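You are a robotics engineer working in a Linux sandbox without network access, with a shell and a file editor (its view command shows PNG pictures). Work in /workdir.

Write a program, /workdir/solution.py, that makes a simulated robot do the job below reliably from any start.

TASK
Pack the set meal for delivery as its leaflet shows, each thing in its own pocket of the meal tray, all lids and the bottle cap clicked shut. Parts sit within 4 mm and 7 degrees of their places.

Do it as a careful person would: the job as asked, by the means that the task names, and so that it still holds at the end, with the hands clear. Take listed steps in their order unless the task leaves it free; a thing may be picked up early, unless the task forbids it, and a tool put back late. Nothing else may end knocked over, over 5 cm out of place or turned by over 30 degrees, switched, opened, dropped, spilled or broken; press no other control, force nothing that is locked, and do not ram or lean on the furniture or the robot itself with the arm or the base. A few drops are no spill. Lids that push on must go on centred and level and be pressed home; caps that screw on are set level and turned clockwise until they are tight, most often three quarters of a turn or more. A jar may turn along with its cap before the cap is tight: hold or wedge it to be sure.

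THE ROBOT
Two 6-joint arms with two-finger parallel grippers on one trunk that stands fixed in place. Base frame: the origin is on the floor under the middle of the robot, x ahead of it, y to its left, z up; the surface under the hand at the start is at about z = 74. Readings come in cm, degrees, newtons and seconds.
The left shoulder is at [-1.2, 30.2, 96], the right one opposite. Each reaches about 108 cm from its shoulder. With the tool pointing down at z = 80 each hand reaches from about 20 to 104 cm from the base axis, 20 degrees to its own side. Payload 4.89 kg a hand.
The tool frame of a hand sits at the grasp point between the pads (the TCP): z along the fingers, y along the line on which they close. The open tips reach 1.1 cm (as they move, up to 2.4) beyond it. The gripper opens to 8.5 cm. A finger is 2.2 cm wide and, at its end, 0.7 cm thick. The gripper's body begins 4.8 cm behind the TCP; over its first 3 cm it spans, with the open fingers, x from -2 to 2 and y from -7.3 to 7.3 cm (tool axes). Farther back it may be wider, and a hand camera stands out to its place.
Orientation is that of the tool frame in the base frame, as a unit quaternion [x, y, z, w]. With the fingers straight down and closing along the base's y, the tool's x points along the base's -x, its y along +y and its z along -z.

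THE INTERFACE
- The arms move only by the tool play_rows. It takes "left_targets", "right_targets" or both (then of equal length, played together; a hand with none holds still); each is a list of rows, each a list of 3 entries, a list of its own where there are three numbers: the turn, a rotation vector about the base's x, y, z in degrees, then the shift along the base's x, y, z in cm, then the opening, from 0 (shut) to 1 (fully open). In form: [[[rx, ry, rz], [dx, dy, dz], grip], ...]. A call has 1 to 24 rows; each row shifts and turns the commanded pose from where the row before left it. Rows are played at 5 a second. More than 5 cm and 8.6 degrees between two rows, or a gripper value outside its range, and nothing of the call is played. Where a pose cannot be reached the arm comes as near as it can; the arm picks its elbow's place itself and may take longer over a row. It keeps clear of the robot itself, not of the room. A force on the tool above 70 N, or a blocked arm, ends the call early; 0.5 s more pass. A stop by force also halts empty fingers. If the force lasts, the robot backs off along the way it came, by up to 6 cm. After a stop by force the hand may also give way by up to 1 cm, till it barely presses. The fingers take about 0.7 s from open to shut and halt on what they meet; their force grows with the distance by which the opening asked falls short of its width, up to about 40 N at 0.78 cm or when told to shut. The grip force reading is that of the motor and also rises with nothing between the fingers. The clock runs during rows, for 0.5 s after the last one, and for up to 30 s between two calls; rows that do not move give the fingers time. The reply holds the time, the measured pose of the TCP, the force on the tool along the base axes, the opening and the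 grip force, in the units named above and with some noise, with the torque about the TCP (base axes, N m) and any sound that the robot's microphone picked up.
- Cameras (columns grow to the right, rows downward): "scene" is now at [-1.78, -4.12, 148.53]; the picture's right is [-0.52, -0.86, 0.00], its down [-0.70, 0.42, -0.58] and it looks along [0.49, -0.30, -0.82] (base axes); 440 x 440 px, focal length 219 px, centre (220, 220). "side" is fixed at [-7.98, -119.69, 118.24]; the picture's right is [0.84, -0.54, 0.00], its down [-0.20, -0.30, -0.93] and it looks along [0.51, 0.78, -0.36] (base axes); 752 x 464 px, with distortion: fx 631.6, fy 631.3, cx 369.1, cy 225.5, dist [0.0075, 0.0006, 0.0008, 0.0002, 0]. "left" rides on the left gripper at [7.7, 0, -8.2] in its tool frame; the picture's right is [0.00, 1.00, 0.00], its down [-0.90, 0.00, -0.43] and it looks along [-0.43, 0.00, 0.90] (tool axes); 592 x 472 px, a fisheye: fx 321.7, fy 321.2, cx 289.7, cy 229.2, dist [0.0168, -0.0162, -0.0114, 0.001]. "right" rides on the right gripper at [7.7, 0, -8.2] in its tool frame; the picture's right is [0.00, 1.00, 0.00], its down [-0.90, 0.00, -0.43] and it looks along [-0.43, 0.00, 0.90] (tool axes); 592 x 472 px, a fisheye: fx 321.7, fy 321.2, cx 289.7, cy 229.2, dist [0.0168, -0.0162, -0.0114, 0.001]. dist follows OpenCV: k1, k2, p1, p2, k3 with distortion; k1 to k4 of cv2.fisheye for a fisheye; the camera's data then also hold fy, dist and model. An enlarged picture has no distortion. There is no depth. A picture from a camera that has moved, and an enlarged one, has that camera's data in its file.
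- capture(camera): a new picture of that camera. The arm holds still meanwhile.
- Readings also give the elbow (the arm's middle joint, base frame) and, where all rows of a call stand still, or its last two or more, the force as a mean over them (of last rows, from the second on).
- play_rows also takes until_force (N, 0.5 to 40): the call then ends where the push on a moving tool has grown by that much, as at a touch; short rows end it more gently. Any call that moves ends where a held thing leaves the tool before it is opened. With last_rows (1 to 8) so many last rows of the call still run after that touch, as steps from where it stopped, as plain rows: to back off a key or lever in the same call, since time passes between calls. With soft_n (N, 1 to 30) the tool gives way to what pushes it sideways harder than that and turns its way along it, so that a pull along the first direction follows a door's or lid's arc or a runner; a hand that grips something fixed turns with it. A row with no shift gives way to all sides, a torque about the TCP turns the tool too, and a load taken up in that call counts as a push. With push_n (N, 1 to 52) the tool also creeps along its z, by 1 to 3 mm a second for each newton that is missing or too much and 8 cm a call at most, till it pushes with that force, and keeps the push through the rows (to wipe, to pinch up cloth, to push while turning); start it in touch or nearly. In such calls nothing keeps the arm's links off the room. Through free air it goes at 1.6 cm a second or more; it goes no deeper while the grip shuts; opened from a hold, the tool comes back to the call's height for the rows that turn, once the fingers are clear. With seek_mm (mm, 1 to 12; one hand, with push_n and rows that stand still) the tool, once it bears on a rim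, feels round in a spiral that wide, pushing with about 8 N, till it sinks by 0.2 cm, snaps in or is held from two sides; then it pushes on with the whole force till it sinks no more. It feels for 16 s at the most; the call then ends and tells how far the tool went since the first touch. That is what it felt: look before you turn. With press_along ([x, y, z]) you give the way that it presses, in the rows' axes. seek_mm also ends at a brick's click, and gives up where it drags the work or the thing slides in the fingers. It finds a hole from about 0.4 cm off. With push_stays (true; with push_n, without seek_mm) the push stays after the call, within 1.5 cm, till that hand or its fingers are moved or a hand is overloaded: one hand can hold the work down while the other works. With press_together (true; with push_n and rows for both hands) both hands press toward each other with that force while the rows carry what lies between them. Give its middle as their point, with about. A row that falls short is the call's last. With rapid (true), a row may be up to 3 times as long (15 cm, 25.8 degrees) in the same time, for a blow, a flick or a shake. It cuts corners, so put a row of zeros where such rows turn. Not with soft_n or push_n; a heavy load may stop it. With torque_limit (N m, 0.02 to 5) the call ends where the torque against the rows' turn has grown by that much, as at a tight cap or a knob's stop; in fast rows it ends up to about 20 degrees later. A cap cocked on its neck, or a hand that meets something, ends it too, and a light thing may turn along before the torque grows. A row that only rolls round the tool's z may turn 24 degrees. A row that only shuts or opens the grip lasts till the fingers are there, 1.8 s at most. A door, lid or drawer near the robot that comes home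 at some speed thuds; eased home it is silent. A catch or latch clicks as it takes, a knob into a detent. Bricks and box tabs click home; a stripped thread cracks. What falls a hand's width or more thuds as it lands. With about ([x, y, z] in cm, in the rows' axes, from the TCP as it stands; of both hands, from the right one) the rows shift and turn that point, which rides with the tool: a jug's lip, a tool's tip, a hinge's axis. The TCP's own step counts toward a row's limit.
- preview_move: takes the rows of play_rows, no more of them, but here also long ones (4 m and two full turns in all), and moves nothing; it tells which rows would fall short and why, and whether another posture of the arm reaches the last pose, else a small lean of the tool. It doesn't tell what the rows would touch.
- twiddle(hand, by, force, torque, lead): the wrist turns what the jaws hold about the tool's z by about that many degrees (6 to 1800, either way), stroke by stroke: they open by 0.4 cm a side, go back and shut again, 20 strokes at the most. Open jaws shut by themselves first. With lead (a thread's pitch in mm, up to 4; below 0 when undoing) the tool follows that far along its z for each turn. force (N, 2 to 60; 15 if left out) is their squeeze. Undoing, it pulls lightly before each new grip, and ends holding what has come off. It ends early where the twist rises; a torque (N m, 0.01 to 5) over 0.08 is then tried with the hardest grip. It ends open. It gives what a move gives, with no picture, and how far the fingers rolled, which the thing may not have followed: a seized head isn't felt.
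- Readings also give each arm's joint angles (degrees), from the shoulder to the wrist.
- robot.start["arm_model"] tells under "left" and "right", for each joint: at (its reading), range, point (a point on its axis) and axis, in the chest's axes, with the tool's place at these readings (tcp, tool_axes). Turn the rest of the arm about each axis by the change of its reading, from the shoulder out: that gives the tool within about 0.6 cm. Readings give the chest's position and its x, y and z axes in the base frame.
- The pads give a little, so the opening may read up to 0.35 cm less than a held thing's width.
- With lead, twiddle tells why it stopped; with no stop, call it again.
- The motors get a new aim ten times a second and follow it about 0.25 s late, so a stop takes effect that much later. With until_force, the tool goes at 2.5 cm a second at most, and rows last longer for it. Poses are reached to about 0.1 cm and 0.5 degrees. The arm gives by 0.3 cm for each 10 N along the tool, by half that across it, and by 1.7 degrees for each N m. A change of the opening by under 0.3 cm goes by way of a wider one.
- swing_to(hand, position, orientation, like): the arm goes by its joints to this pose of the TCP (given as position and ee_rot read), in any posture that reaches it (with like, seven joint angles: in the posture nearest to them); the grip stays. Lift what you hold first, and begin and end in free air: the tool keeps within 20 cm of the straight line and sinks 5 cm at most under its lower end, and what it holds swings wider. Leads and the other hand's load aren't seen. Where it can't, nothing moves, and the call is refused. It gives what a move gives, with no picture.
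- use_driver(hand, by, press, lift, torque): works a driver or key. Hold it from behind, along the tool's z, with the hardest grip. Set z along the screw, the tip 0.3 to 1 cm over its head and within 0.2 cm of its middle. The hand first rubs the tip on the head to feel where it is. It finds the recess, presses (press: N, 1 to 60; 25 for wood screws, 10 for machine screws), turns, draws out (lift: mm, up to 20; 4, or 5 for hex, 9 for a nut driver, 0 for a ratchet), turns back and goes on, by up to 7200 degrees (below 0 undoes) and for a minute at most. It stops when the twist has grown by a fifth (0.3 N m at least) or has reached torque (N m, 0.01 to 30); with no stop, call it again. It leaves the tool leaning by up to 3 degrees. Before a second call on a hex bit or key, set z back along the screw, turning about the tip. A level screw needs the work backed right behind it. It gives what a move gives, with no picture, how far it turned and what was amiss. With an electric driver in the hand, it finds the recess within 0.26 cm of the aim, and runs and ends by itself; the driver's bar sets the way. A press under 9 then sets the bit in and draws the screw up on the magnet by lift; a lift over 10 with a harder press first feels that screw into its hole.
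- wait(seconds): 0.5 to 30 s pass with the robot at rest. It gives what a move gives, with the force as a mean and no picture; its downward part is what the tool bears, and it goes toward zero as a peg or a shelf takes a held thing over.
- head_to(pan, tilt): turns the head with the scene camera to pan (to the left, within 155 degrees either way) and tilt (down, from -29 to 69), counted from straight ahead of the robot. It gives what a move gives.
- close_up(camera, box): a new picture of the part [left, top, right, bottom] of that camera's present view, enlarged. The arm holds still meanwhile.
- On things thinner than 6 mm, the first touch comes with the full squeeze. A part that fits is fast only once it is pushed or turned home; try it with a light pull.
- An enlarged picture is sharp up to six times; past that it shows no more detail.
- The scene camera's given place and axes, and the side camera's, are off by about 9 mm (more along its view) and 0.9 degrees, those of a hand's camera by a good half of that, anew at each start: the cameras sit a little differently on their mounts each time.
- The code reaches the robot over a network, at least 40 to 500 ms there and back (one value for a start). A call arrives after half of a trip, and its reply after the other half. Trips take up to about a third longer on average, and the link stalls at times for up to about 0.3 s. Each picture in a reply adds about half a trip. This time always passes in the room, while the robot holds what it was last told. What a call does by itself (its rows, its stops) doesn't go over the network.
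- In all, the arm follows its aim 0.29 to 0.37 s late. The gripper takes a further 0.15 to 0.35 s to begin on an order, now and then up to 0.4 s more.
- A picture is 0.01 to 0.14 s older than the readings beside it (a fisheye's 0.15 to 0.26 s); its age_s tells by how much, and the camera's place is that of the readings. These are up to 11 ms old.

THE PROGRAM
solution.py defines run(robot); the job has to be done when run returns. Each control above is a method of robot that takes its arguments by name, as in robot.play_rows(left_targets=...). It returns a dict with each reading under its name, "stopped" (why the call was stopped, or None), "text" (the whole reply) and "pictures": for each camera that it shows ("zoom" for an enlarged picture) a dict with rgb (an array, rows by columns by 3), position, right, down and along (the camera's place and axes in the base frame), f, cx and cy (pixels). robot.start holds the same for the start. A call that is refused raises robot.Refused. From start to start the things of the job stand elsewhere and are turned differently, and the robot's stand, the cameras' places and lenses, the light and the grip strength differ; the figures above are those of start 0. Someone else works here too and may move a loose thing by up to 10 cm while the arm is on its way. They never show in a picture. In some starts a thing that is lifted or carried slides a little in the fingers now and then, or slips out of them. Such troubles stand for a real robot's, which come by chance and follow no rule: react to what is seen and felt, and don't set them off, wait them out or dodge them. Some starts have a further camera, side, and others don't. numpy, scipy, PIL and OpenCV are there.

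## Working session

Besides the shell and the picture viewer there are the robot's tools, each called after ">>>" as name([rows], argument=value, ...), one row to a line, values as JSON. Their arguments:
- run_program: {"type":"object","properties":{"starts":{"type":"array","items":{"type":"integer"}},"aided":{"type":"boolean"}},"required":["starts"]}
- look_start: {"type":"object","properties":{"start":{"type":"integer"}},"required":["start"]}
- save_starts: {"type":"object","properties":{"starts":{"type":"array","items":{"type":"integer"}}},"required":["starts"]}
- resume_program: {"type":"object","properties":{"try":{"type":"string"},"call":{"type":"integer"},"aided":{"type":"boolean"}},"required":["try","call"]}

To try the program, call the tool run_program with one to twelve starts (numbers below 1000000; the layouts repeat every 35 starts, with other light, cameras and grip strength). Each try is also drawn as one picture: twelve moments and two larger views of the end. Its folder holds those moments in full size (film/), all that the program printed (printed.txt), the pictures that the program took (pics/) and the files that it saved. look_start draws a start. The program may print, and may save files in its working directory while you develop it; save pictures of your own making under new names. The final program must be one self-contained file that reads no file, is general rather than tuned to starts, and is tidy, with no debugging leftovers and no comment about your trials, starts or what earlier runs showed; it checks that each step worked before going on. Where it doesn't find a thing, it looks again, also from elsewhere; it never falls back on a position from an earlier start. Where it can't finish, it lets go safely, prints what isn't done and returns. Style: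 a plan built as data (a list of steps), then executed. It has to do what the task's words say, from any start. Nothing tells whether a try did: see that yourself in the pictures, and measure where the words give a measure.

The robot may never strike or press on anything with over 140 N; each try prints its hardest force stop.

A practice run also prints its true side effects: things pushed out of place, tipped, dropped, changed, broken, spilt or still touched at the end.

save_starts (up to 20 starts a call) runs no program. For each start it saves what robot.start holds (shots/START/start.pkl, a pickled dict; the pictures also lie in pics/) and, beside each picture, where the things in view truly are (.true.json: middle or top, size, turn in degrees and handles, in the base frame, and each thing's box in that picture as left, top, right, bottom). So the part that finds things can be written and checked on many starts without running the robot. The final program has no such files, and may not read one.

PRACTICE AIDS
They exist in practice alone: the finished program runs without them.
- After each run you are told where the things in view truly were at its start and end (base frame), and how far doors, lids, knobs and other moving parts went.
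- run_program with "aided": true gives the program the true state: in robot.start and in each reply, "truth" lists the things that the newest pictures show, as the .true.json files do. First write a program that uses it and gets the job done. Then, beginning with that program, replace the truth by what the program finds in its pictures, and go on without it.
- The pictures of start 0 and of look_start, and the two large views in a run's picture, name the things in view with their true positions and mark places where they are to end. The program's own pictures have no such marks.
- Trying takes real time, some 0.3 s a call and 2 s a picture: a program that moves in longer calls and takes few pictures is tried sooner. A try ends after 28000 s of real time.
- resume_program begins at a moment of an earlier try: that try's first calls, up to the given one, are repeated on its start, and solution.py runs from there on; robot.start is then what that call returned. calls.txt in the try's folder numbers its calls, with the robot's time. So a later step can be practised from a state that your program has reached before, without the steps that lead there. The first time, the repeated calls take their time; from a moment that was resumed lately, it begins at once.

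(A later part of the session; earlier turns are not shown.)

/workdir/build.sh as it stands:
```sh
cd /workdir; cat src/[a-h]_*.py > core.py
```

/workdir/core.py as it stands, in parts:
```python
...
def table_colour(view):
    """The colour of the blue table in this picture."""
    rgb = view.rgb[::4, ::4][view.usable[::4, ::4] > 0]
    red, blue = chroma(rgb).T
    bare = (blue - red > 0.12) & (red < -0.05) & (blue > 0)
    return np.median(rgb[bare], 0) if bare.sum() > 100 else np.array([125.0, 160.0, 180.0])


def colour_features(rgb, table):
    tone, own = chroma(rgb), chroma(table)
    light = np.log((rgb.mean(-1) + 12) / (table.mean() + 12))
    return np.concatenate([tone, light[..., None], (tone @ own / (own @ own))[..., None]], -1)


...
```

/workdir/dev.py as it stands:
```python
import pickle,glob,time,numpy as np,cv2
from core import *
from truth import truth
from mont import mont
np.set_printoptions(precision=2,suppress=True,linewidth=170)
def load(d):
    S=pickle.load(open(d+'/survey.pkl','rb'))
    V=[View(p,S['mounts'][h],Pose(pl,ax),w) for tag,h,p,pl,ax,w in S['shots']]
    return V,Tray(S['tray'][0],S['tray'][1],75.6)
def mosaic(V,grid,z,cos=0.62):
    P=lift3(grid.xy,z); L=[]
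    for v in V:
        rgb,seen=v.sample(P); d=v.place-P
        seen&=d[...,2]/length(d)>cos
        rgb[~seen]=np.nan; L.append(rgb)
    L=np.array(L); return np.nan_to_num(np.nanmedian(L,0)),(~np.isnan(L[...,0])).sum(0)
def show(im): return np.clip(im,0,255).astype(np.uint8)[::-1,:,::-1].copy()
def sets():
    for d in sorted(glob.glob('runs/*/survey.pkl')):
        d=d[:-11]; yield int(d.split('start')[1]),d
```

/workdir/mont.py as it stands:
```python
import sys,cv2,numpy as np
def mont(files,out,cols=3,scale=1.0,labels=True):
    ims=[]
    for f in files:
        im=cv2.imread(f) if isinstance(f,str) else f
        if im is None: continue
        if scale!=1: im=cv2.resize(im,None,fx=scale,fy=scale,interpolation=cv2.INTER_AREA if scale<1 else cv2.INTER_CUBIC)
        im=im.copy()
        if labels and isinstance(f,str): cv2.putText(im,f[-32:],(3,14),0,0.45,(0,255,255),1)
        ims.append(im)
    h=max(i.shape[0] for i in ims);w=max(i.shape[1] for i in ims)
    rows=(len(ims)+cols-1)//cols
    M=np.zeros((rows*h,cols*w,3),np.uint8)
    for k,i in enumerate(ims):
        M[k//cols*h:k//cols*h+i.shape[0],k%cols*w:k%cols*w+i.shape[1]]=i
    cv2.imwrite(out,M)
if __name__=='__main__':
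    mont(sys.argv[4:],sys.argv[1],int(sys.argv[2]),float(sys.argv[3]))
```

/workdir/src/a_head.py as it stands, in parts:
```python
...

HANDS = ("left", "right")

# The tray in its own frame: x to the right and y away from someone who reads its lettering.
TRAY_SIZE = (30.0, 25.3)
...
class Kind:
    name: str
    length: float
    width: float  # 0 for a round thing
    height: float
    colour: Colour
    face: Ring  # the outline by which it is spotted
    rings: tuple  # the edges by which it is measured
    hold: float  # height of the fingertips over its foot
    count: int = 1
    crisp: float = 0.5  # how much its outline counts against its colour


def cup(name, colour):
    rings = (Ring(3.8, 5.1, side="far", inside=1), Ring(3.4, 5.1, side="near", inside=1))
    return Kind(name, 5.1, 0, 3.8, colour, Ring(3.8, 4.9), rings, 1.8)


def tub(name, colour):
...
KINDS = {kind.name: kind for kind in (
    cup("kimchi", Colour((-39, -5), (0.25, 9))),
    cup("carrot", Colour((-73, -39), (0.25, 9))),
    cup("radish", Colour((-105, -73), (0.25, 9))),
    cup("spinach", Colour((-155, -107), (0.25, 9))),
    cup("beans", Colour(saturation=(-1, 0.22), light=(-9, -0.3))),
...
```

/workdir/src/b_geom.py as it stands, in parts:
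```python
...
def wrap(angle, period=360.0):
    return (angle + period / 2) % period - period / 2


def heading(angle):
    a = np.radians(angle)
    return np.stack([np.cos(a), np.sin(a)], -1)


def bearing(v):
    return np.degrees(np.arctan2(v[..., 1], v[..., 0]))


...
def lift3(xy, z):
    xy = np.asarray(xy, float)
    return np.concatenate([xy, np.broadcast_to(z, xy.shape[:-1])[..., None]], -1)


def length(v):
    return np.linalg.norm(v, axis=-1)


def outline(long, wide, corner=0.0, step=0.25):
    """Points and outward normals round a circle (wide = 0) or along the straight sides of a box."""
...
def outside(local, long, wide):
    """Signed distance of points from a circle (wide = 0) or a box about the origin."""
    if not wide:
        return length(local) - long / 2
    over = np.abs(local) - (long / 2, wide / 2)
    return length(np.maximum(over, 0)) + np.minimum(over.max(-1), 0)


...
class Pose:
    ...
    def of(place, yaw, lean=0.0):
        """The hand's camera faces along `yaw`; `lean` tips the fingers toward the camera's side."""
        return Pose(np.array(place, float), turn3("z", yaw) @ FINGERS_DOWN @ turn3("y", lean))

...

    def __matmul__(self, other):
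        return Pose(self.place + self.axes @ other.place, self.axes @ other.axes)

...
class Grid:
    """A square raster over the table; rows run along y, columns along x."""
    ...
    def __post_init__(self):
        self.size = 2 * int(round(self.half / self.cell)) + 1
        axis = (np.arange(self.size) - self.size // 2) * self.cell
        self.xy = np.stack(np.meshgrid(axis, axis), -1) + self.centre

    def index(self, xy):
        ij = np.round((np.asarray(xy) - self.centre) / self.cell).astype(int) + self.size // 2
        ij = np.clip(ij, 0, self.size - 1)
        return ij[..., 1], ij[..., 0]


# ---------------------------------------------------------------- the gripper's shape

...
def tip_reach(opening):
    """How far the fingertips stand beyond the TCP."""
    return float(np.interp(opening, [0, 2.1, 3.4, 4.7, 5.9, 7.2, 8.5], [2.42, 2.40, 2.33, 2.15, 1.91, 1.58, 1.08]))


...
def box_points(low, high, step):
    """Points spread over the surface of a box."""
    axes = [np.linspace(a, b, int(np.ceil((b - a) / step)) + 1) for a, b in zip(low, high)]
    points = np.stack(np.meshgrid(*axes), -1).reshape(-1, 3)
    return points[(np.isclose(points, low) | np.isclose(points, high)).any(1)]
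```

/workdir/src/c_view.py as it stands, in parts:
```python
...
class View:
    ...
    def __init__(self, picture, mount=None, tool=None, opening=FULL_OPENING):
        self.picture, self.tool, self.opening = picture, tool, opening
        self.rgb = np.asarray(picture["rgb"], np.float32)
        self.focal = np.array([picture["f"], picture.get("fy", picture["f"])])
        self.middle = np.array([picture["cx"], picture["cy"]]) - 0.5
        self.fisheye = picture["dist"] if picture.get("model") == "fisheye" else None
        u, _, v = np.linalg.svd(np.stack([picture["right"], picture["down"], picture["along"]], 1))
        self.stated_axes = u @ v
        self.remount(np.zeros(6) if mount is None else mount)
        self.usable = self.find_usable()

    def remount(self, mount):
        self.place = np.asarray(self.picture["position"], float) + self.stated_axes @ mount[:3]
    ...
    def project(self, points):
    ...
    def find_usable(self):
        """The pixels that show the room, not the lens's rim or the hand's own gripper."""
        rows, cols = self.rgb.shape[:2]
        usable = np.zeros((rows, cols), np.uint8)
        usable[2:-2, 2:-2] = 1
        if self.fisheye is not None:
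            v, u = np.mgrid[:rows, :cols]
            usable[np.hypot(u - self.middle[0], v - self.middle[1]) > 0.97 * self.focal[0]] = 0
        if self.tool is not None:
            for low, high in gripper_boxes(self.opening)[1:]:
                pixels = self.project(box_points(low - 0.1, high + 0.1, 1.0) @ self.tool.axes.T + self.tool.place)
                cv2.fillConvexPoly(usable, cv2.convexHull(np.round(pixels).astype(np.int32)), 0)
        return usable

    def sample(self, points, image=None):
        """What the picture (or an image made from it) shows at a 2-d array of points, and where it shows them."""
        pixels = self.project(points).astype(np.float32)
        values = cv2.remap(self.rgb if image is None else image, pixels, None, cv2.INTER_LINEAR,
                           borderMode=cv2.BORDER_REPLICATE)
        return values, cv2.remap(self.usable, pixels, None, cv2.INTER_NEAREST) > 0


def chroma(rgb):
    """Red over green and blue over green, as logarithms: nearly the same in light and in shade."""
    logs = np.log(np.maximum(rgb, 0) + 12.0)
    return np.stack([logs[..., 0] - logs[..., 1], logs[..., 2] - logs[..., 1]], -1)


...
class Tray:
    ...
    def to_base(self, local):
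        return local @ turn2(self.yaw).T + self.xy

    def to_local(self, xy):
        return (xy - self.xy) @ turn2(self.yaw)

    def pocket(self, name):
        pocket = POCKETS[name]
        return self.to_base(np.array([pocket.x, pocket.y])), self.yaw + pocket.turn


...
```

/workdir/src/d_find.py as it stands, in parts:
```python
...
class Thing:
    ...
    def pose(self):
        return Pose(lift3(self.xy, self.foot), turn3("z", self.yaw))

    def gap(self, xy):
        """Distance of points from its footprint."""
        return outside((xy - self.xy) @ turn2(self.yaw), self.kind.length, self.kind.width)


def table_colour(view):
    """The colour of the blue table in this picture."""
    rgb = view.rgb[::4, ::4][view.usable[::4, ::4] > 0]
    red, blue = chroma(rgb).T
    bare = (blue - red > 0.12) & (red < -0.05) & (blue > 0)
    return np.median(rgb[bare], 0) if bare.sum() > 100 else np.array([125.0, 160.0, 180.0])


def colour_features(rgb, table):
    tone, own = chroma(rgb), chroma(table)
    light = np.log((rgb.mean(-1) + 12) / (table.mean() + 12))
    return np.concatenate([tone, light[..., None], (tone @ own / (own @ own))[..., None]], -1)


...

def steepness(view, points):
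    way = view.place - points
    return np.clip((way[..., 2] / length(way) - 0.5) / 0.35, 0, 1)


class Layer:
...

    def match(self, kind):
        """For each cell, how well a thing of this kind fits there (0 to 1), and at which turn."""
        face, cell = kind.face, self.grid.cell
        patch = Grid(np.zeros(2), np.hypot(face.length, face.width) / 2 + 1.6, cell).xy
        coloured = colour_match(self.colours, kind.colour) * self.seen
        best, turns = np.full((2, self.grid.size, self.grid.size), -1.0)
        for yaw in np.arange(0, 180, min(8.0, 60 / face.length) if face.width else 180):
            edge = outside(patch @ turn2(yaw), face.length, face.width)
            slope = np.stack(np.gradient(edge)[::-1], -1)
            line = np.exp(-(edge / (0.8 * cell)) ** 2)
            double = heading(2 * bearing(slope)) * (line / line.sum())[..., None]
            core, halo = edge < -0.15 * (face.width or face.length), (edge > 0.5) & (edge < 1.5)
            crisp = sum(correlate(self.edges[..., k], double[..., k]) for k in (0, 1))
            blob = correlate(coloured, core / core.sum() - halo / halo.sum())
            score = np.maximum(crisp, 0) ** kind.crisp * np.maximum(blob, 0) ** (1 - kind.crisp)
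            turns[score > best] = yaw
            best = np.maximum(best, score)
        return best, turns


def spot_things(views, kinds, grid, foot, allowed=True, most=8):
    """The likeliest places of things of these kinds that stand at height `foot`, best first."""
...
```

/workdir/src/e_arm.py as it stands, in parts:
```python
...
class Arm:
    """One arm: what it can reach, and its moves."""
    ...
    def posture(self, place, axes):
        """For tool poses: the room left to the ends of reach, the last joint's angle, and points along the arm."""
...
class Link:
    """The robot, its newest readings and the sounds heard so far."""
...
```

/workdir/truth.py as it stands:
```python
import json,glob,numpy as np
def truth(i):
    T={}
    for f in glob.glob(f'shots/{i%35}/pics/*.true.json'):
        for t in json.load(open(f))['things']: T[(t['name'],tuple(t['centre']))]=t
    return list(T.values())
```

View /workdir/start0/pics/000_scene.png

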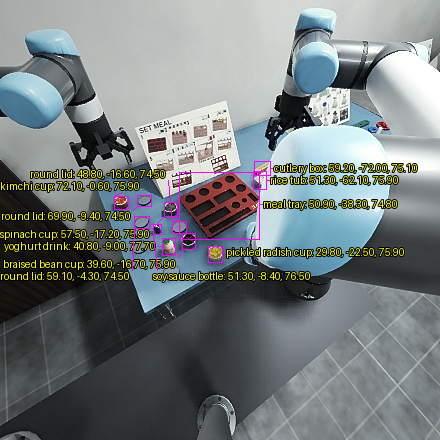

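View /workdir/start0/pics/000_side.png

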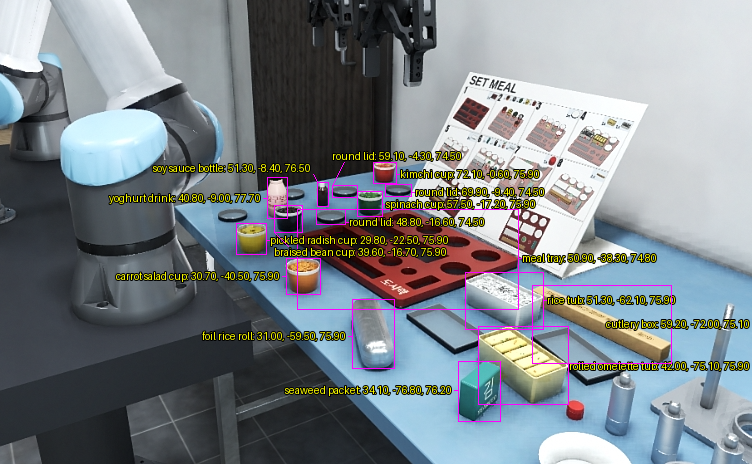

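```bash
cd /workdir && ls runs runs/010_* | head -60; cat e3.py; cat xlib.py; python3 -c "
from truth import truth
for t in truth(0): print(t)
"
```

```text
runs:
002_start1
003_start1
004_start1
005_start1
006_start1
007_start3
008_start10
008_start16
008_start3
009_start0
009_start17
010_start11
010_start13
010_start15
010_start19
010_start4
010_start45
010_start6
010_start9

runs/010_start11:
calls.txt
film
film.png
found.pkl
pics
printed.txt
solution.py
survey.pkl

runs/010_start13:
calls.txt
film
film.png
found.pkl
pics
printed.txt
solution.py
survey.pkl

runs/010_start15:
calls.txt
film
film.png
found.pkl
pics
printed.txt
solution.py
survey.pkl

runs/010_start19:
calls.txt
film
film.png
pics
printed.txt
solution.py

runs/010_start4:
def run(robot):
    x=X(robot); h='left'
    a=np.radians(-88.94); Rm=np.array([[np.cos(a),-np.sin(a)],[np.sin(a),np.cos(a)]])
    W=lambda u,v: Rm@[u,v]+[62.87,5.85]
    for name,c,lid,pk,off in (('kimchi',[55.7,38.3],[69.7,29.2],W(-10.8,8.95),0),('radish',[46.9,28.6],[79.9,32.6],W(-3.6,8.95),0.25)):
        x.g[h]=0.8
        x.fine(h,[*c,82],down(0)); x.shot(h,'above')
        x.fine(h,[*c,75.7+tip(5)]); x.brief(h,'at'); x.grip(h,0); x.brief(h,'grip'); x.shot(h,'gripped')
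        x.go(h,[*c,85]); x.brief(h,'lift')
        pk2=pk+[off,0]
        x.go(h,[*pk2,85]); x.fine(h,[*pk2,80]); x.shot(h,'hover'); x.tr(name)
        for i in range(12):
            r=x.rows(h,[[[0,0,0],[0,0,-0.2],0]]); x.brief(h,' dn')
            if r[h+'_wrist_force'][2]>20: break
        x.tr(name)
        x.grip(h,0.72); x.brief(h,'open'); x.go(h,[*pk,85]); x.tr(name)
        x.g[h]=0.85
        x.go(h,[*lid,85]);x.fine(h,[*lid,74.15+tip(5.7)]); x.grip(h,0); x.brief(h,'grip lid')
        x.go(h,[*lid,85]); x.go(h,[*pk2,85]); x.fine(h,[*pk2,81.5]); x.shot(h,'hoverlid'); x.fine(h,[*pk2,80.5]); x.tr('lid')
        for i in range(16):
            r=x.rows(h,[[[0,0,0],[0,0,-0.15],0]]); x.brief(h,' dn')
            if r[h+'_wrist_force'][2]>35: break
        x.tr('lid')
        x.grip(h,0.8); x.go(h,[*pk,85]); x.tr('lid');x.tr(name); x.shot(h,'done')
    x.save()
    print('\n'*5+' '*3000)
import numpy as np, pickle, time
from scipy.spatial.transform import Rotation as Rot
def down(yaw,lean=0):
    return (Rot.from_euler('z',yaw,degrees=True)*Rot.from_quat([0,1,0,0])*Rot.from_euler('y',lean,degrees=True))
class X:
    def __init__(s,robot):
        s.r=robot; s.last=robot.start; s.g={'left':1,'right':1}; s.shots=[]
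    def pose(s,h): return np.array(s.last[h+'_position']),Rot.from_quat(s.last[h+'_ee_rot'])
    def rows(s,h,rows,**k):
        s.last=s.r.play_rows(**{h+'_targets':rows},**k)
        return s.last
    def go(s,h,p,R=None,g=None,step=4.5,**k):
        p0,R0=s.pose(h)
        if g is not None: s.g[h]=g
        d=np.array(p,float)-p0; w=np.zeros(3) if R is None else (R*R0.inv()).as_rotvec(degrees=True)
        n=int(max(1,np.ceil(np.linalg.norm(d)/step),np.ceil(np.linalg.norm(w)/8)))
        left=n
        while left>0:
            m=min(24,left); left-=m
            r=s.rows(h,[[(w/n).tolist(),(d/n).tolist(),s.g[h]]]*m,**k)
            if r['stopped']: break
        return r
    def grip(s,h,g):
        s.g[h]=g
        return s.rows(h,[[[0,0,0],[0,0,0],g]])
    def show(s,h,tag=''):
        r=s.last
        print(tag,'t',r['time_s'],'p',r[h+'_position'],'F',r[h+'_wrist_force'],'T',r[h+'_wrist_torque'],'open',r[h+'_opening'],'ff',r[h+'_finger_force'],'stopped',r['stopped'],[l for l in r['text'].split('\n') if not l.startswith(('left','right','chest','head','time_s'))])
    def shot(s,h,tag='',box=None):
        r=s.r.capture(camera=h) if box is None else s.r.close_up(camera=h,box=box)
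        pic=r['pictures'][h if box is None else 'zoom']
        s.shots.append(dict(tag=tag,hand=h,pic=pic,p=s.last[h+'_position'],q=s.last[h+'_ee_rot'],opening=s.last[h+'_opening'],truth=r.get('truth'),keys=list(r)))
        return pic
    def save(s): pickle.dump(s.shots,open('shots.pkl','wb'))
    def fine(s,h,p,R=None,tol=0.05):
        s.go(h,p,R)
        for i in range(4):
            e=np.array(p)-s.pose(h)[0]
            if np.hypot(*e[:2])<tol and abs(e[2])<0.1: break
            s.go(h,p,R)
    def brief(s,h,tag=''):
        r=s.last
        print(tag,r['time_s'],r[h+'_position'],'F',r[h+'_wrist_force'],'T',r[h+'_wrist_torque'],'o',r[h+'_opening'],r[h+'_finger_force'],[l[:150] for l in r['text'].split('\n') if not l.startswith(('left_','right_','left j','right j','chest','head','time_s'))],[k for k in r if k not in s.r.start and 'joints' not in k])
    def tr(s,name,near=None):
        r=s.r.capture(camera='scene')
        for t in r['truth']:
            if name in t['name']: print('   truth',t['name'],t['centre'],t['yaw'],t['tilt'],t['foot_top_z'])
def tip(w): return np.interp(w,[0,0.85,2.1,3.42,4.73,5.94,7.24,8.52],[2.42,2.43,2.40,2.33,2.15,1.91,1.58,1.08])
{'name': 'meal tray', 'centre': [50.9, -38.3, 74.8], 'size': [30.0, 25.3, 1.6], 'yaw': -87.0, 'tilt': 0, 'foot_top_z': [74.0, 75.6], 'box': [-25, 16, 180, 222]}
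{'name': 'kimchi cup', 'centre': [72.1, -0.6, 75.9], 'size': [5.1, 5.1, 3.8], 'yaw': 76.0, 'tilt': 0, 'foot_top_z': [74.0, 77.8], 'box': [298, 248, 335, 290]}
{'name': 'pickled radish cup', 'centre': [29.8, -22.5, 75.9], 'size': [5.1, 5.1, 3.8], 'yaw': -156.0, 'tilt': 0, 'foot_top_z': [74.0, 77.8], 'box': [111, -58, 176, -3]}
{'name': 'spinach cup', 'centre': [57.5, -17.2, 75.9], 'size': [5.1, 5.1, 3.8], 'yaw': 36.0, 'tilt': 0, 'foot_top_z': [74.0, 77.8], 'box': [166, 149, 211, 194]}
{'name': 'braised bean cup', 'centre': [39.6, -16.7, 75.9], 'size': [5.1, 5.1, 3.8], 'yaw': 98.0, 'tilt': 0, 'foot_top_z': [74.0, 77.8], 'box': [157, 4, 211, 54]}
{'name': 'carrot salad cup', 'centre': [30.7, -40.5, 75.9], 'size': [5.1, 5.1, 3.8], 'yaw': -179.0, 'tilt': 0, 'foot_top_z': [74.0, 77.8], 'box': [13, -21, 74, 42]}
{'name': 'rice tub', 'centre': [51.3, -62.1, 75.9], 'size': [10.0, 5.2, 3.8], 'yaw': -84.0, 'tilt': 0, 'foot_top_z': [74.0, 77.8], 'box': [-44, 133, 1, 180]}
{'name': 'rolled omelette tub', 'centre': [42.0, -75.1, 75.9], 'size': [10.0, 5.2, 3.8], 'yaw': -93.0, 'tilt': 0, 'foot_top_z': [74.0, 77.8], 'box': [-57, 98, -31, 140]}
{'name': 'foil rice roll', 'centre': [31.0, -59.5, 75.9], 'size': [12.8, 4.0, 3.8], 'yaw': -114.0, 'tilt': 0, 'foot_top_z': [74.0, 77.8], 'box': [-44, 9, 18, 87]}
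{'name': 'yoghurt drink', 'centre': [40.8, -9.0, 77.7], 'size': [3.8, 3.8, 7.5], 'yaw': -103.0, 'tilt': 0, 'foot_top_z': [74.0, 81.5], 'box': [226, 12, 268, 52]}
{'name': 'soy sauce bottle', 'centre': [51.3, -8.4, 76.5], 'size': [2.4, 2.4, 5.0], 'yaw': 49.0, 'tilt': 0, 'foot_top_z': [74.0, 79.0], 'box': [244, 109, 268, 131]}
{'name': 'seaweed packet', 'centre': [34.1, -76.8, 76.2], 'size': [2.2, 5.2, 4.5], 'yaw': 107.0, 'tilt': 0, 'foot_top_z': [74.0, 78.5]}
{'name': 'cutlery box', 'centre': [59.2, -72.0, 75.1], 'size': [20.0, 2.4, 2.2], 'yaw': 96.0, 'tilt': 0, 'foot_top_z': [74.0, 76.2], 'box': [-53, 182, -8, 212]}
{'name': 'round lid', 'centre': [48.8, -16.6, 74.5], 'size': [5.7, 5.7, 1.0], 'yaw': -93.0, 'tilt': 0, 'foot_top_z': [74.0, 75.0], 'box': [169, 78, 218, 126]}
{'name': 'round lid', 'centre': [69.9, -9.4, 74.5], 'size': [5.7, 5.7, 1.0], 'yaw': 56.0, 'tilt': 0, 'foot_top_z': [74.0, 75.0], 'box': [236, 231, 275, 268]}
{'name': 'round lid', 'centre': [59.1, -4.3, 74.5], 'size': [5.7, 5.7, 1.0], 'yaw': -94.0, 'tilt': 0, 'foot_top_z': [74.0, 75.0], 'box': [268, 155, 313, 198]}
```

```bash
cd /workdir && cat > t_mos.py <<'E'
from dev import *
import warnings; warnings.simplefilter('ignore')
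ims=[]
for s,d in sets():
    V,tray=load(d)
    g=Grid(tray.xy,62,0.25)
    m,n=mosaic(V,g,74.5)
    im=show(m)
    for b in ([6,42],[6,-42]):
        i,j=(np.array(b)-g.centre)[::-1]/g.cell+g.size//2
        c=(int(j),int(g.size-1-i))
        for r in (28,92): cv2.circle(im,c,int(r/g.cell),(0,255,0),1)
    cv2.putText(im,str(s)+' n=%d'%len(V),(5,20),0,0.7,(0,255,255),2)
    ims.append(im)
mont(ims[:6],'/tmp/m1.png',3); mont(ims[6:],'/tmp/m2.png',3)
E
python3 t_mos.py; cat runs/010_start19/printed.txt | tail -5; tail -5 runs/010_start19/calls.txt | cut -c1-600
```

```text
    a.follow(a.arc(a.pose, mine.pop(k)))
    ~~~~~~~~^^^^^^^^^^^^^^^^^^^^^^^^^^^^
  File "solution.py", line 491, in follow
    raise Trouble(f"the {self.hand} arm did not get through ({stopped})")
<run_path>.Trouble: the right arm did not get through (None)
50 128.1 s capture
51 130.3 s play_rows
52 130.6 s capture
53 132.6 s play_rows
54 133.7 s play_rows
```

View /tmp/m1.png

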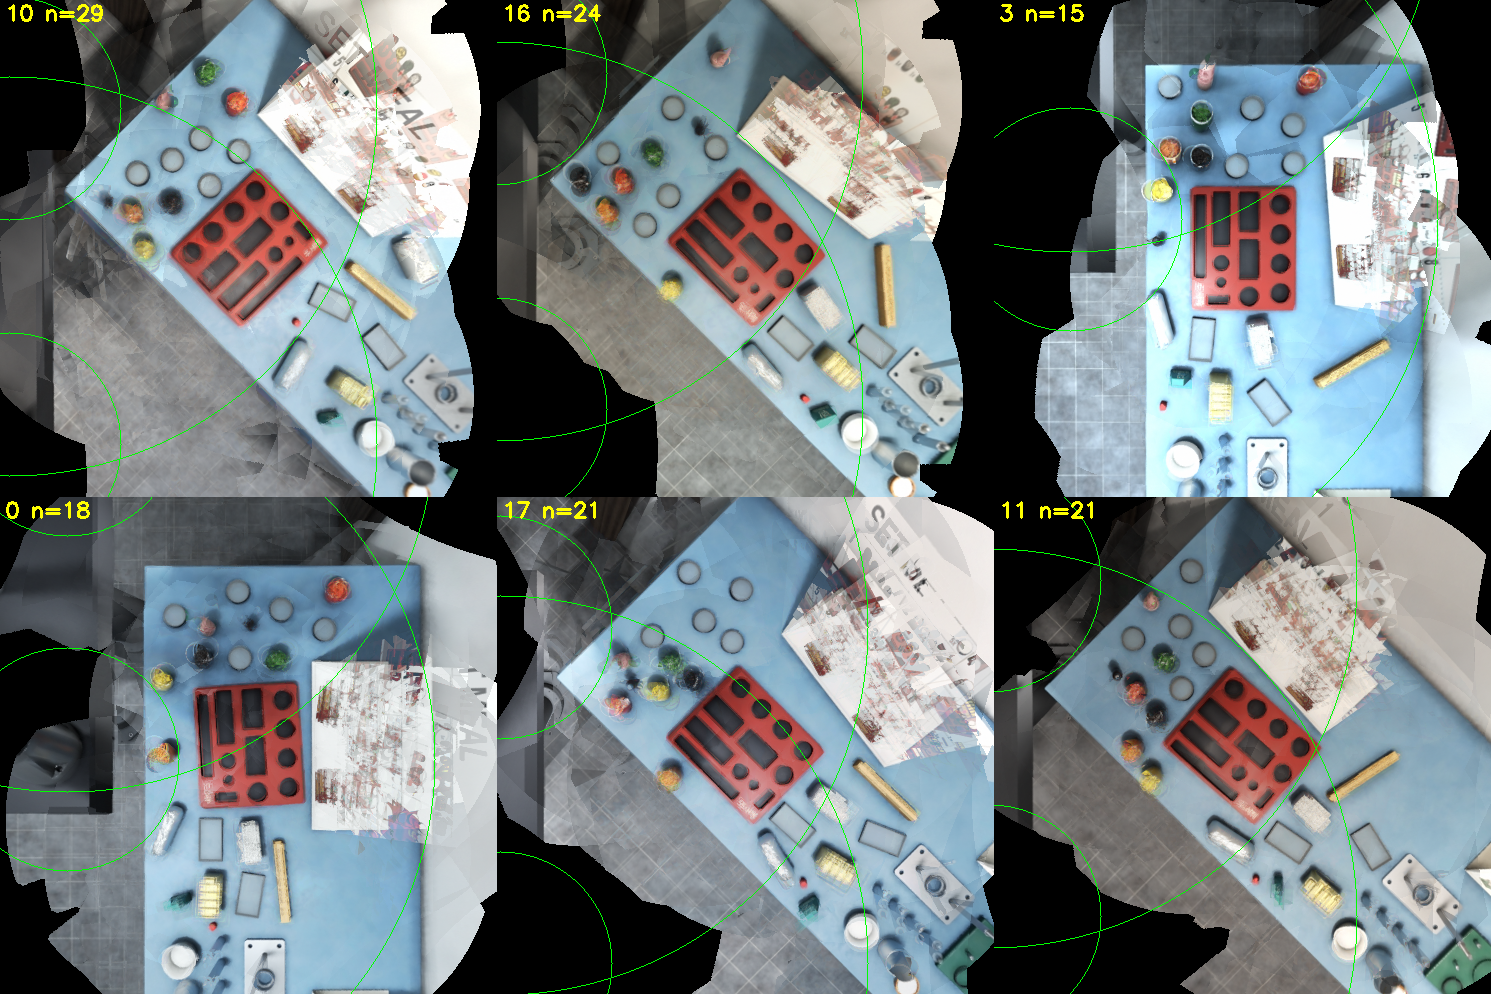

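```bash
cd /workdir && cat > t_far.py <<'E'
from dev import *
class R: pass
def fake(s):
    r=R(); r.start=pickle.load(open(f'shots/{s%35}/start.pkl','rb')); l=Link(r); return {h:Arm(l,h) for h in HANDS}
if __name__=='__main__':
    from t_find import NM
    A=fake(0); a=A['right']; print(a.base,a.upper,a.fore,a.wrist_step,a.tool_length,a.offset)
    items=[]
    for s in range(20):
        for t in truth(s):
            if t['name'] in NM:
                k=KINDS[NM[t['name']]]; items.append((s,k,np.array(t['centre'][:2]),t['yaw']+(90 if k.name=='seaweed' else 0)))
    for s,d in sets():
        F=pickle.load(open(d+'/found.pkl','rb'))
        for x in [x for x in F if x.kind.name=='tub lid'][:2]: items.append((s,x.kind,x.xy,x.yaw))
    for s,k,xy,yaw in sorted(items,key=lambda i:i[0]):
        r=min(length(xy-a.base[:2]) for a in A.values())
        if r<91: continue
        o=''
        for al in (0,15,30):
            best=None
            for lean in (0,10,20,30,35,40,45,50,55):
                room=-99
                for a in A.values():
                  for y0 in ((yaw,yaw+180) if k.width else range(0,360,15)):
                    for sg in (-1,1):
                      for off in ((0,k.length/2-1.5,1.5-k.length/2) if k.width else (0,)):
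                        P=Pose.of([0,0,0],y0+sg*al,lean)
                        tip=lift3(xy+off*heading(y0),74+k.hold+1.1*np.sin(np.radians(lean)))
                        P.place=tip-tip_reach(k.width or k.length)*P.axes[:,2]
                        rm,roll=a.posture(P.place,P.axes)[:2]
                        if abs(roll)<172: room=max(room,rm)
                if room>0.3: best=lean;break
            o+=' a%d: %s (%.1f)'%(al,best,room)
        print(s,k.name,round(r),round(wrap(yaw-bearing(xy-[6,-42]),180)),o)
E
python3 t_far.py
```

```text
[  5.98 -42.    95.99] 42.494858657754115 39.1970894856761 9.99426599999999 24.203091999999998 13.393371999999996
4 omelette 94 28  a0: 0 (0.8) a15: 0 (0.8) a30: 0 (0.8)
9 yoghurt 96 -56  a0: 10 (1.0) a15: 10 (1.0) a30: 10 (1.0)
10 rice 106 -89  a0: 55 (0.5) a15: 40 (1.3) a30: 35 (1.5)
10 cutlery 100 -63  a0: 10 (2.4) a15: 10 (2.5) a30: 10 (1.2)
10 tub lid 96 -64  a0: 20 (0.6) a15: 20 (2.5) a30: 10 (1.0)
11 cutlery 100 12  a0: 0 (0.9) a15: 0 (0.9) a30: 0 (0.9)
11 tub lid 97 -72  a0: None (-1.0) a15: 30 (1.8) a30: 20 (2.1)
15 cutlery 98 -51  a0: 10 (1.7) a15: 10 (2.6) a30: 10 (3.3)
15 tub lid 96 -49  a0: 10 (1.4) a15: 10 (2.3) a30: 10 (2.8)
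16 cutlery 102 76  a0: None (-5.6) a15: None (-1.1) a30: 35 (0.9)
16 tub lid 96 -48  a0: 10 (1.9) a15: 10 (2.7) a30: 10 (3.2)
17 cutlery 104 -68  a0: 10 (0.3) a15: 10 (0.6) a30: 20 (1.3)
17 tub lid 100 -40  a0: 20 (1.1) a15: 20 (2.4) a30: 40 (0.6)
18 kimchi 93 59  a0: 10 (3.5) a15: 10 (3.5) a30: 10 (3.5)
19 cutlery 102 -17  a0: 10 (2.9) a15: 10 (2.4) a30: 10 (3.1)
45 tub lid 96 -64  a0: 20 (0.5) a15: 20 (2.5) a30: 10 (1.0)
```

```bash
cd /workdir && python3 - <<'E'
import re
s=open('src/c_view.py').read()
s=s.replace('''        pixels = self.project(points).astype(np.float32)
        values = cv2.remap(self.rgb if image is None else image, pixels, None, cv2.INTER_LINEAR,
                           borderMode=cv2.BORDER_REPLICATE)
        return values, cv2.remap(self.usable, pixels, None, cv2.INTER_NEAREST) > 0
''','''        return self.read(self.project(points).astype(np.float32), self.rgb if image is None else image)

    def read(self, pixels, image):
        values = cv2.remap(image, pixels, None, cv2.INTER_LINEAR, borderMode=cv2.BORDER_REPLICATE)
        return values, cv2.remap(self.usable, pixels, None, cv2.INTER_NEAREST) > 0

    def plane(self, grid, z):
        """The pixels of a level grid's cells, and how steeply each is seen (0 to 1)."""
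        points = lift3(grid.coarse, z)
        way = self.place - points
        steep = np.clip((way[..., 2] / length(way) - 0.5) / 0.35, 0, 1)
        return grid.refine(self.project(points)), grid.refine(steep)

    def silhouette(self, points):
        mask = np.zeros(self.usable.shape, np.uint8)
        pixels = np.round(np.clip(self.project(points), -3000, 3000)).astype(np.int32)
        return cv2.fillConvexPoly(mask, cv2.convexHull(pixels), 1) > 0
''')
s=s.replace('''                pixels = self.project(box_points(low - 0.1, high + 0.1, 1.0) @ self.tool.axes.T + self.tool.place)
                cv2.fillConvexPoly(usable, cv2.convexHull(np.round(pixels).astype(np.int32)), 0)
        return usable
''','''                usable[self.silhouette(self.tool.carry(box_points(low - 0.1, high + 0.1, 1.0)))] = 0
        return usable
''')
s=s.replace("mask = np.zeros(self.usable.shape, np.uint8)","mask = np.zeros(self.rgb.shape[:2], np.uint8)")
open('src/c_view.py','w').write(s)
s=open('src/b_geom.py').read()
s=s.replace('''        self.xy = np.stack(np.meshgrid(axis, axis), -1) + self.centre
''','''        self.xy = np.stack(np.meshgrid(axis, axis), -1) + self.centre
        axis = axis[0] + (4 * np.arange(-1, self.size // 4 + 2) + 1.5) * self.cell
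        self.coarse = np.stack(np.meshgrid(axis, axis), -1) + self.centre

    def refine(self, values):
        """Spreads smooth values from the coarse points over all cells."""
        fine = cv2.resize(values.astype(np.float32), None, fx=4, fy=4, interpolation=cv2.INTER_LINEAR)
        return np.ascontiguousarray(fine[4:4 + self.size, 4:4 + self.size])
''')
s=s.replace('''    def __matmul__(self, other):''','''    def carry(self, points):
        return points @ self.axes.T + self.place

    def __matmul__(self, other):''')
open('src/b_geom.py','w').write(s)
E
cat > t_hull.py <<'E'
from dev import *
import sys
def bare_mask(view):
    f=colour_features(cv2.GaussianBlur(view.rgb,(0,0),0.8),table_colour(view))
    own=chroma(table_colour(view)); off=np.abs(f[...,0]*own[1]-f[...,1]*own[0])/length(own)
    return f,off
ims=[]
for s,d in sets():
    if s not in (16,3,11): continue
    V,tray=load(d)
    for v in V[-9::4]:
        f,off=bare_mask(v)
        m=(f[...,3]>0.5)&(off<0.1)&(f[...,2]>-0.8)
        im=v.rgb[...,::-1].astype(np.uint8).copy(); im[~m]=im[~m]//2+np.array([0,0,100],np.uint8); im[v.usable==0]//=3
        ims.append(im)
mont(ims,'/tmp/m1.png',3,0.85)
E
sh build.sh; python3 t_hull.py
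```

```text
(no output)
```

View /tmp/m1.png

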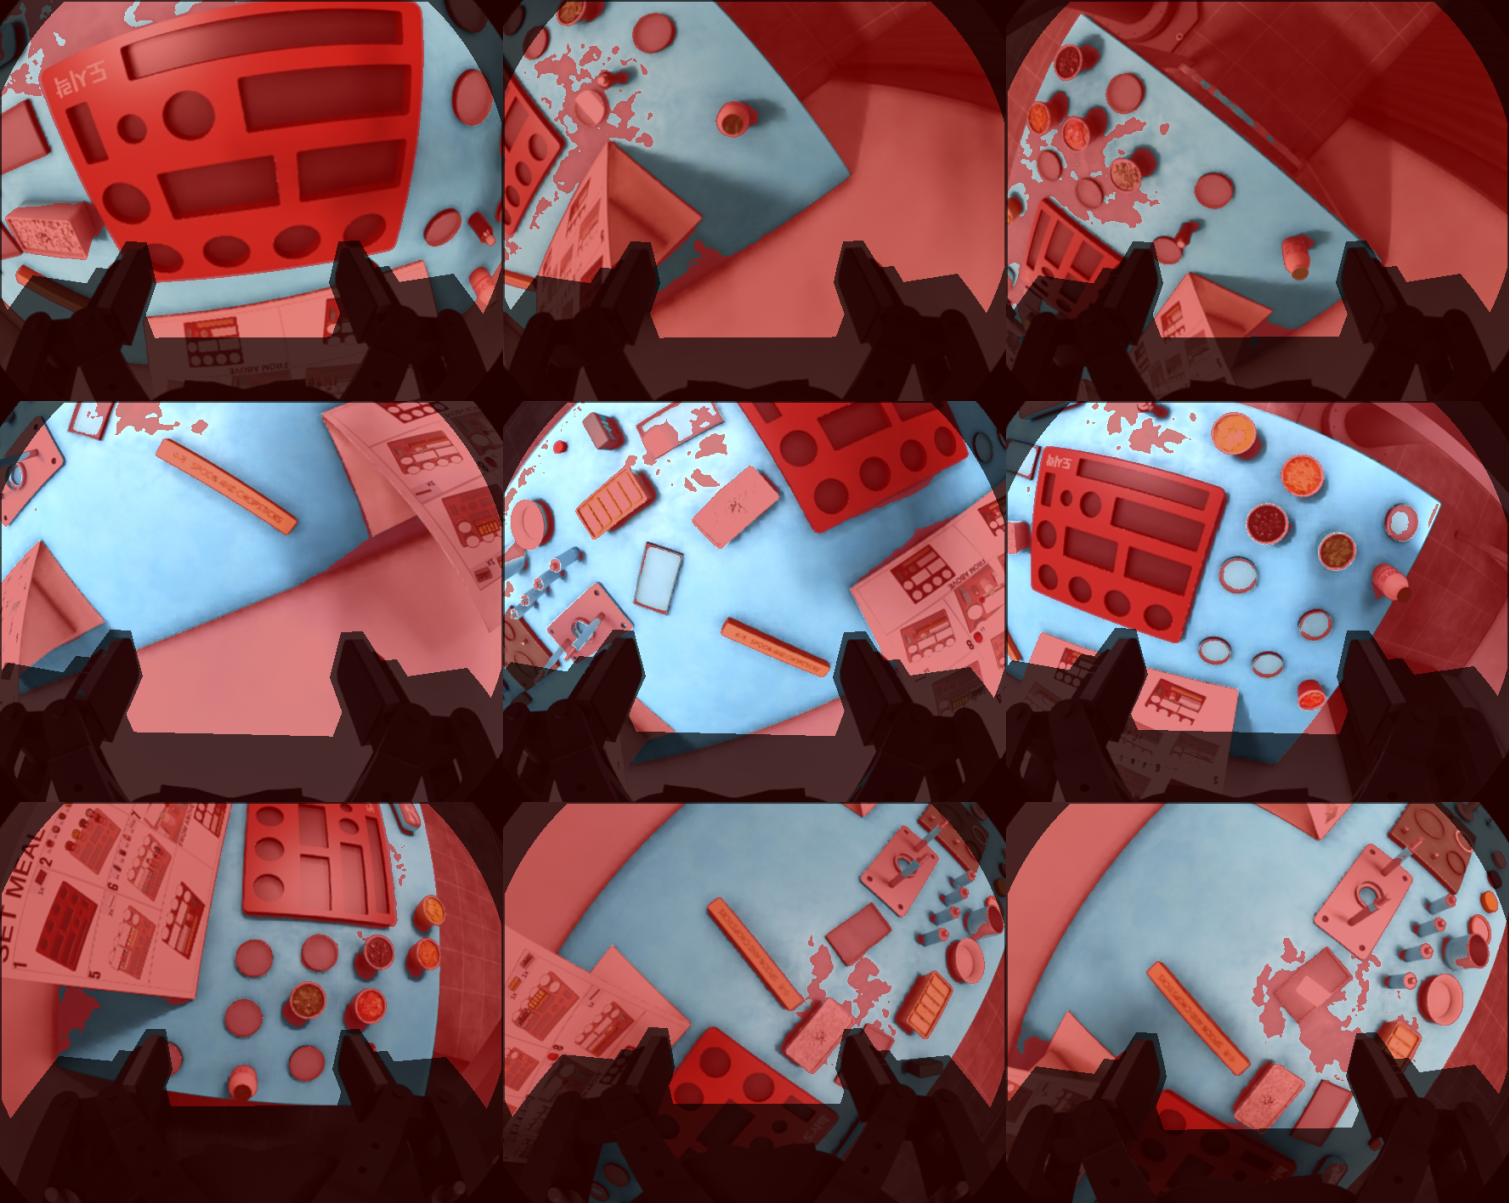

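```bash
cd /workdir && python3 - <<'E'
s=open('src/d_find.py').read()
a=s.index('def steepness'); b=s.index('    def match(self, kind)')
s=s[:a]+'''def bare_table(view):
    """The pixels that show nothing but the table: of its tint, and without outlines."""
    table, rgb = table_colour(view), cv2.GaussianBlur(view.rgb, (0, 0), 1.0)
    features, own = colour_features(rgb, table), chroma(table)
    astray = np.abs(features[..., 0] * own[1] - features[..., 1] * own[0]) / length(own)
    slope = np.hypot(*np.gradient(features[..., 2]))
    return (features[..., 3] > 0.33) & (astray < 0.1) & (features[..., 2] > -1.0) & (slope < 0.018) & (view.usable > 0)


class Layer:
    """What several views agree on in one level plane: colours, and edges with their (doubled) direction."""

    def __init__(self, views, grid, z):
        colours, edges = np.zeros((grid.size, grid.size, 4), np.float32), np.zeros((grid.size, grid.size, 2), np.float32)
        weight = np.zeros((grid.size, grid.size), np.float32)
        for view in views:
            pixels, steep = view.plane(grid, z)
            rgb, seen = view.read(pixels, view.rgb)
            trust = cv2.erode(seen.astype(np.float32), np.ones((5, 5))) * steep ** 2
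            if not trust.any():
                continue
            left, top, wide, high = cv2.boundingRect((trust > 0).astype(np.uint8))
            part = np.s_[top:top + high, left:left + wide]
            rgb, trust = cv2.GaussianBlur(rgb[part], (0, 0), 0.7), trust[part]
            dx, dy = (cv2.Sobel(rgb, -1, *order, scale=1 / 8) for order in ((1, 0), (0, 1)))
            xx, yy, xy = (np.einsum("ijk,ijk->ij", a, b) for a, b in ((dx, dx), (dy, dy), (dx, dy)))
            colours[part] += colour_features(rgb, view.table) * trust[..., None]
            edges[part] += np.stack([xx - yy, 2 * xy], -1) * (trust / (xx + yy + 80.0))[..., None]
            weight[part] += trust
        self.grid, self.seen = grid, weight > 1e-3
        self.colours, self.edges = (total / np.maximum(weight, 1e-4)[..., None] for total in (colours, edges))

'''+s[b:]
s=s.replace("table, rgb = table_colour(view), cv2","table, rgb = view.table, cv2")
a=s.index('def table_colour'); b=s.index('def colour_features')
s=s[:a]+s[b:]
s=s.replace('''    light = np.log((rgb.mean(-1) + 12) / (table.mean() + 12))
''','''    light = np.log((rgb[..., 0] + rgb[..., 1] + rgb[..., 2] + 36) / (table.sum() + 36))
''')
s=s.replace('''    def gap(self, xy):''','''    def hull(self, margin=0.0):
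        return self.pose.carry(self.kind.corners(margin))

    def gap(self, xy):''')
open('src/d_find.py','w').write(s)
s=open('src/c_view.py').read()
s=s.replace('''        self.usable = self.find_usable()
''','''        self.usable = self.find_usable()
        self.table = self.find_table_colour()
''')
s=s.replace('''    def sample(self, points, image=None):''','''    def find_table_colour(self):
        rgb = self.rgb[::4, ::4][self.usable[::4, ::4] > 0]
        red, blue = chroma(rgb).T
        bare = (blue - red > 0.12) & (red < -0.05) & (blue > 0)
        return np.median(rgb[bare], 0) if bare.sum() > 100 else np.float32([125, 160, 180])

    def sample(self, points, image=None):''')
s=s.replace('''    def pocket(self, name):''','''    def gap(self, xy):
        return outside(self.to_local(xy), *TRAY_SIZE)

    def hull(self, margin=0.0):
        rim = self.to_base(outline(*np.add(TRAY_SIZE, 2 * margin), step=3.0)[0])
        return np.vstack([lift3(rim, self.top), lift3(rim, TABLE)])

    def pocket(self, name):''')
open('src/c_view.py','w').write(s)
s=open('src/a_head.py').read()
s=s.replace('''HANDS = ("left", "right")
''','''HANDS = ("left", "right")
TABLE = 74.0
''')
s=s.replace('''against its colour

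''','''against its colour

    def corners(self, margin=0.0):
        """Points round its foot and its top, in its own frame."""
        rim = outline(self.length + 2 * margin, self.width and self.width + 2 * margin, step=1.5)[0]
        return np.vstack([lift3(rim, 0.0), lift3(rim, self.height + margin)])

''',1)
open('src/a_head.py','w').write(s)
E
cat > src/f_room.py <<'E'


# ---------------------------------------------------------------- the table and what stands on it

WORK_RADIUS = 56.0  # the meal's things are looked for within this distance of the tray
TALLEST = 26.0  # what cannot be seen through is taken to be this tall


def convex_depth(cells):
    """Signed distance, in cells, from the border of their convex hull; positive inside."""
    hull = np.zeros(cells.shape, np.uint8)
    cv2.fillConvexPoly(hull, cv2.convexHull(np.argwhere(cells)[:, ::-1].astype(np.int32)), 1)
    return ndimage.distance_transform_edt(hull) - ndimage.distance_transform_edt(1 - hull)


class Room:
    """The tray, the meal's things, the table's outline, and the heights of all that does not belong to the meal."""

    def __init__(self, tray):
        self.tray, self.things = tray, []
        self.grid = Grid(tray.xy.copy(), 76.0, 1.0)
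        self.depth = -tray.gap(self.grid.xy)
        self.set_heights(np.where(self.depth > -2, 0.0, TALLEST))

    def set_heights(self, heights):
        self.heights = heights
        solid = (np.arange(TALLEST + 14)[:, None, None] <= heights) & (heights > 0)
        self.distances = (ndimage.distance_transform_edt(~solid) - ndimage.distance_transform_edt(solid)
                          + solid - 0.5).astype(np.float32)

    def trace_table(self, views):
        """Finds how far inside the table's edge each cell lies."""
        samples = [view.sample(lift3(self.grid.xy, TABLE), bare_table(view).astype(np.float32)) for view in views]
        votes, count = sum(bare > 0.5 for bare, _ in samples), sum(seen.astype(int) for _, seen in samples)
        bare = ndimage.binary_opening((votes > 0) & (votes >= 0.4 * count), np.ones((2, 2)))
        labels, _ = ndimage.label(ndimage.binary_dilation(bare, iterations=2))
        beside = self.tray.gap(self.grid.xy) < 8
        self.depth = convex_depth((np.isin(labels, labels[beside & bare]) & bare) | (self.tray.gap(self.grid.xy) < 0)) + 0.5

    def carve(self, views, bases):
        """Space is free where a view looks through it at the bare table, the tray or one of the meal's things."""
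        levels = np.arange(1.0, TALLEST + 1)
        free = np.zeros((len(levels), self.grid.size, self.grid.size), bool)
        for view in views:
            clear = bare_table(view)
            for thing in [self.tray] + self.things:
                clear |= view.silhouette(thing.hull(1.0))
            clear = cv2.erode(clear.astype(np.uint8), np.ones((5, 5)))
            for level, z in zip(free, levels):
                values, seen = view.read(view.plane(self.grid, TABLE + z)[0], clear)
                level |= seen & (values > 0)
        near = self.depth > -10
        for base in bases:
            near |= length(self.grid.xy - base[:2]) < 45
        heights = (~free * levels[:, None, None]).max(0)
        self.raw = heights
        self.set_heights(np.where(self.depth > 3, heights, np.where(convex_depth(near) > 0, 0.0, TALLEST)))
E
cat > t_hull.py <<'E'
from dev import *
import sys
def one(sd):
    s,d=sd
    V,tray=load(d); t0=time.time()
    R=Room(tray); R.trace_table(V); t1=time.time()
    g=Grid(tray.xy,WORK_RADIUS,0.25); ok=(tray.gap(g.xy)>0.5)&(length(g.xy-tray.xy)<WORK_RADIUS)&(R.depth[R.grid.index(g.xy)]>0)
    F=spot_things(V,KINDS.values(),g,74,ok); t2=time.time()
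    pickle.dump(F,open(d+'/found.pkl','wb'))
    R.things=[x for k in KINDS.values() for x in [f for f in F if f.kind is k][:k.count]]
    R.carve(V,[np.array([6,42]),np.array([6,-42])]); t3=time.time()
    print(s,'%.1f %.1f %.1f'%(t1-t0,t2-t1,t3-t2),[(round(f.score,2),f.xy.round()) for f in F if f.kind.name=='soy'][:3])
    im=cv2.applyColorMap((R.heights*9.5).astype(np.uint8),cv2.COLORMAP_TURBO); im[R.heights==0]=230; im[(R.heights==0)&(R.depth<0)]=160
    im=cv2.resize(im,None,fx=3,fy=3,interpolation=0)
    P=lambda xy: np.round((xy-R.grid.centre+76.5)*3).astype(np.int32)
    for x in R.things+[tray]: cv2.polylines(im,[cv2.convexHull(P(x.hull()[:,:2]))],True,(0,0,0),1)
    im=im[::-1].copy(); cv2.putText(im,str(s),(5,20),0,0.7,(255,255,255),2)
    return im
if __name__=='__main__':
    from multiprocessing import Pool
    cv2.setNumThreads(1)
    mont(Pool(2).map(one,list(sets())[:9]),'/tmp/m1.png',3)
E
sh build.sh; python3 t_hull.py
```

```text
10 1.0 40.3 2.9 [(0.59, array([89.,  4.])), (0.55, array([80., 32.])), (0.53, array([109., -25.]))]
16 1.0 58.3 2.5 [(0.54, array([102.,  30.])), (0.53, array([ 82., -12.])), (0.53, array([ 84., -10.]))]
13 1.0 41.0 1.1 [(0.59, array([ 85., -30.])), (0.57, array([29., -1.])), (0.52, array([ 44., -83.]))]
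15 0.6 40.2 1.2 [(0.68, array([51., 12.])), (0.52, array([86.,  5.])), (0.46, array([93., 28.]))]
3 0.8 38.5 3.6 [(0.55, array([ 28., -47.])), (0.52, array([ 24., -28.])), (0.51, array([ 43., -79.]))]
0 1.7 57.3 1.9 [(0.72, array([51., -8.])), (0.54, array([ 42., -69.])), (0.51, array([ 69., -31.]))]
17 2.0 42.0 1.2 [(0.62, array([39., 28.])), (0.53, array([36., 26.])), (0.51, array([86., 31.]))]
11 0.5 40.2 1.1 [(0.67, array([100., -36.])), (0.64, array([104., -39.])), (0.61, array([37., 21.]))]
45 0.6 38.6 1.0 [(0.62, array([89.,  3.])), (0.58, array([ 94., -27.])), (0.57, array([31., 20.]))]
```

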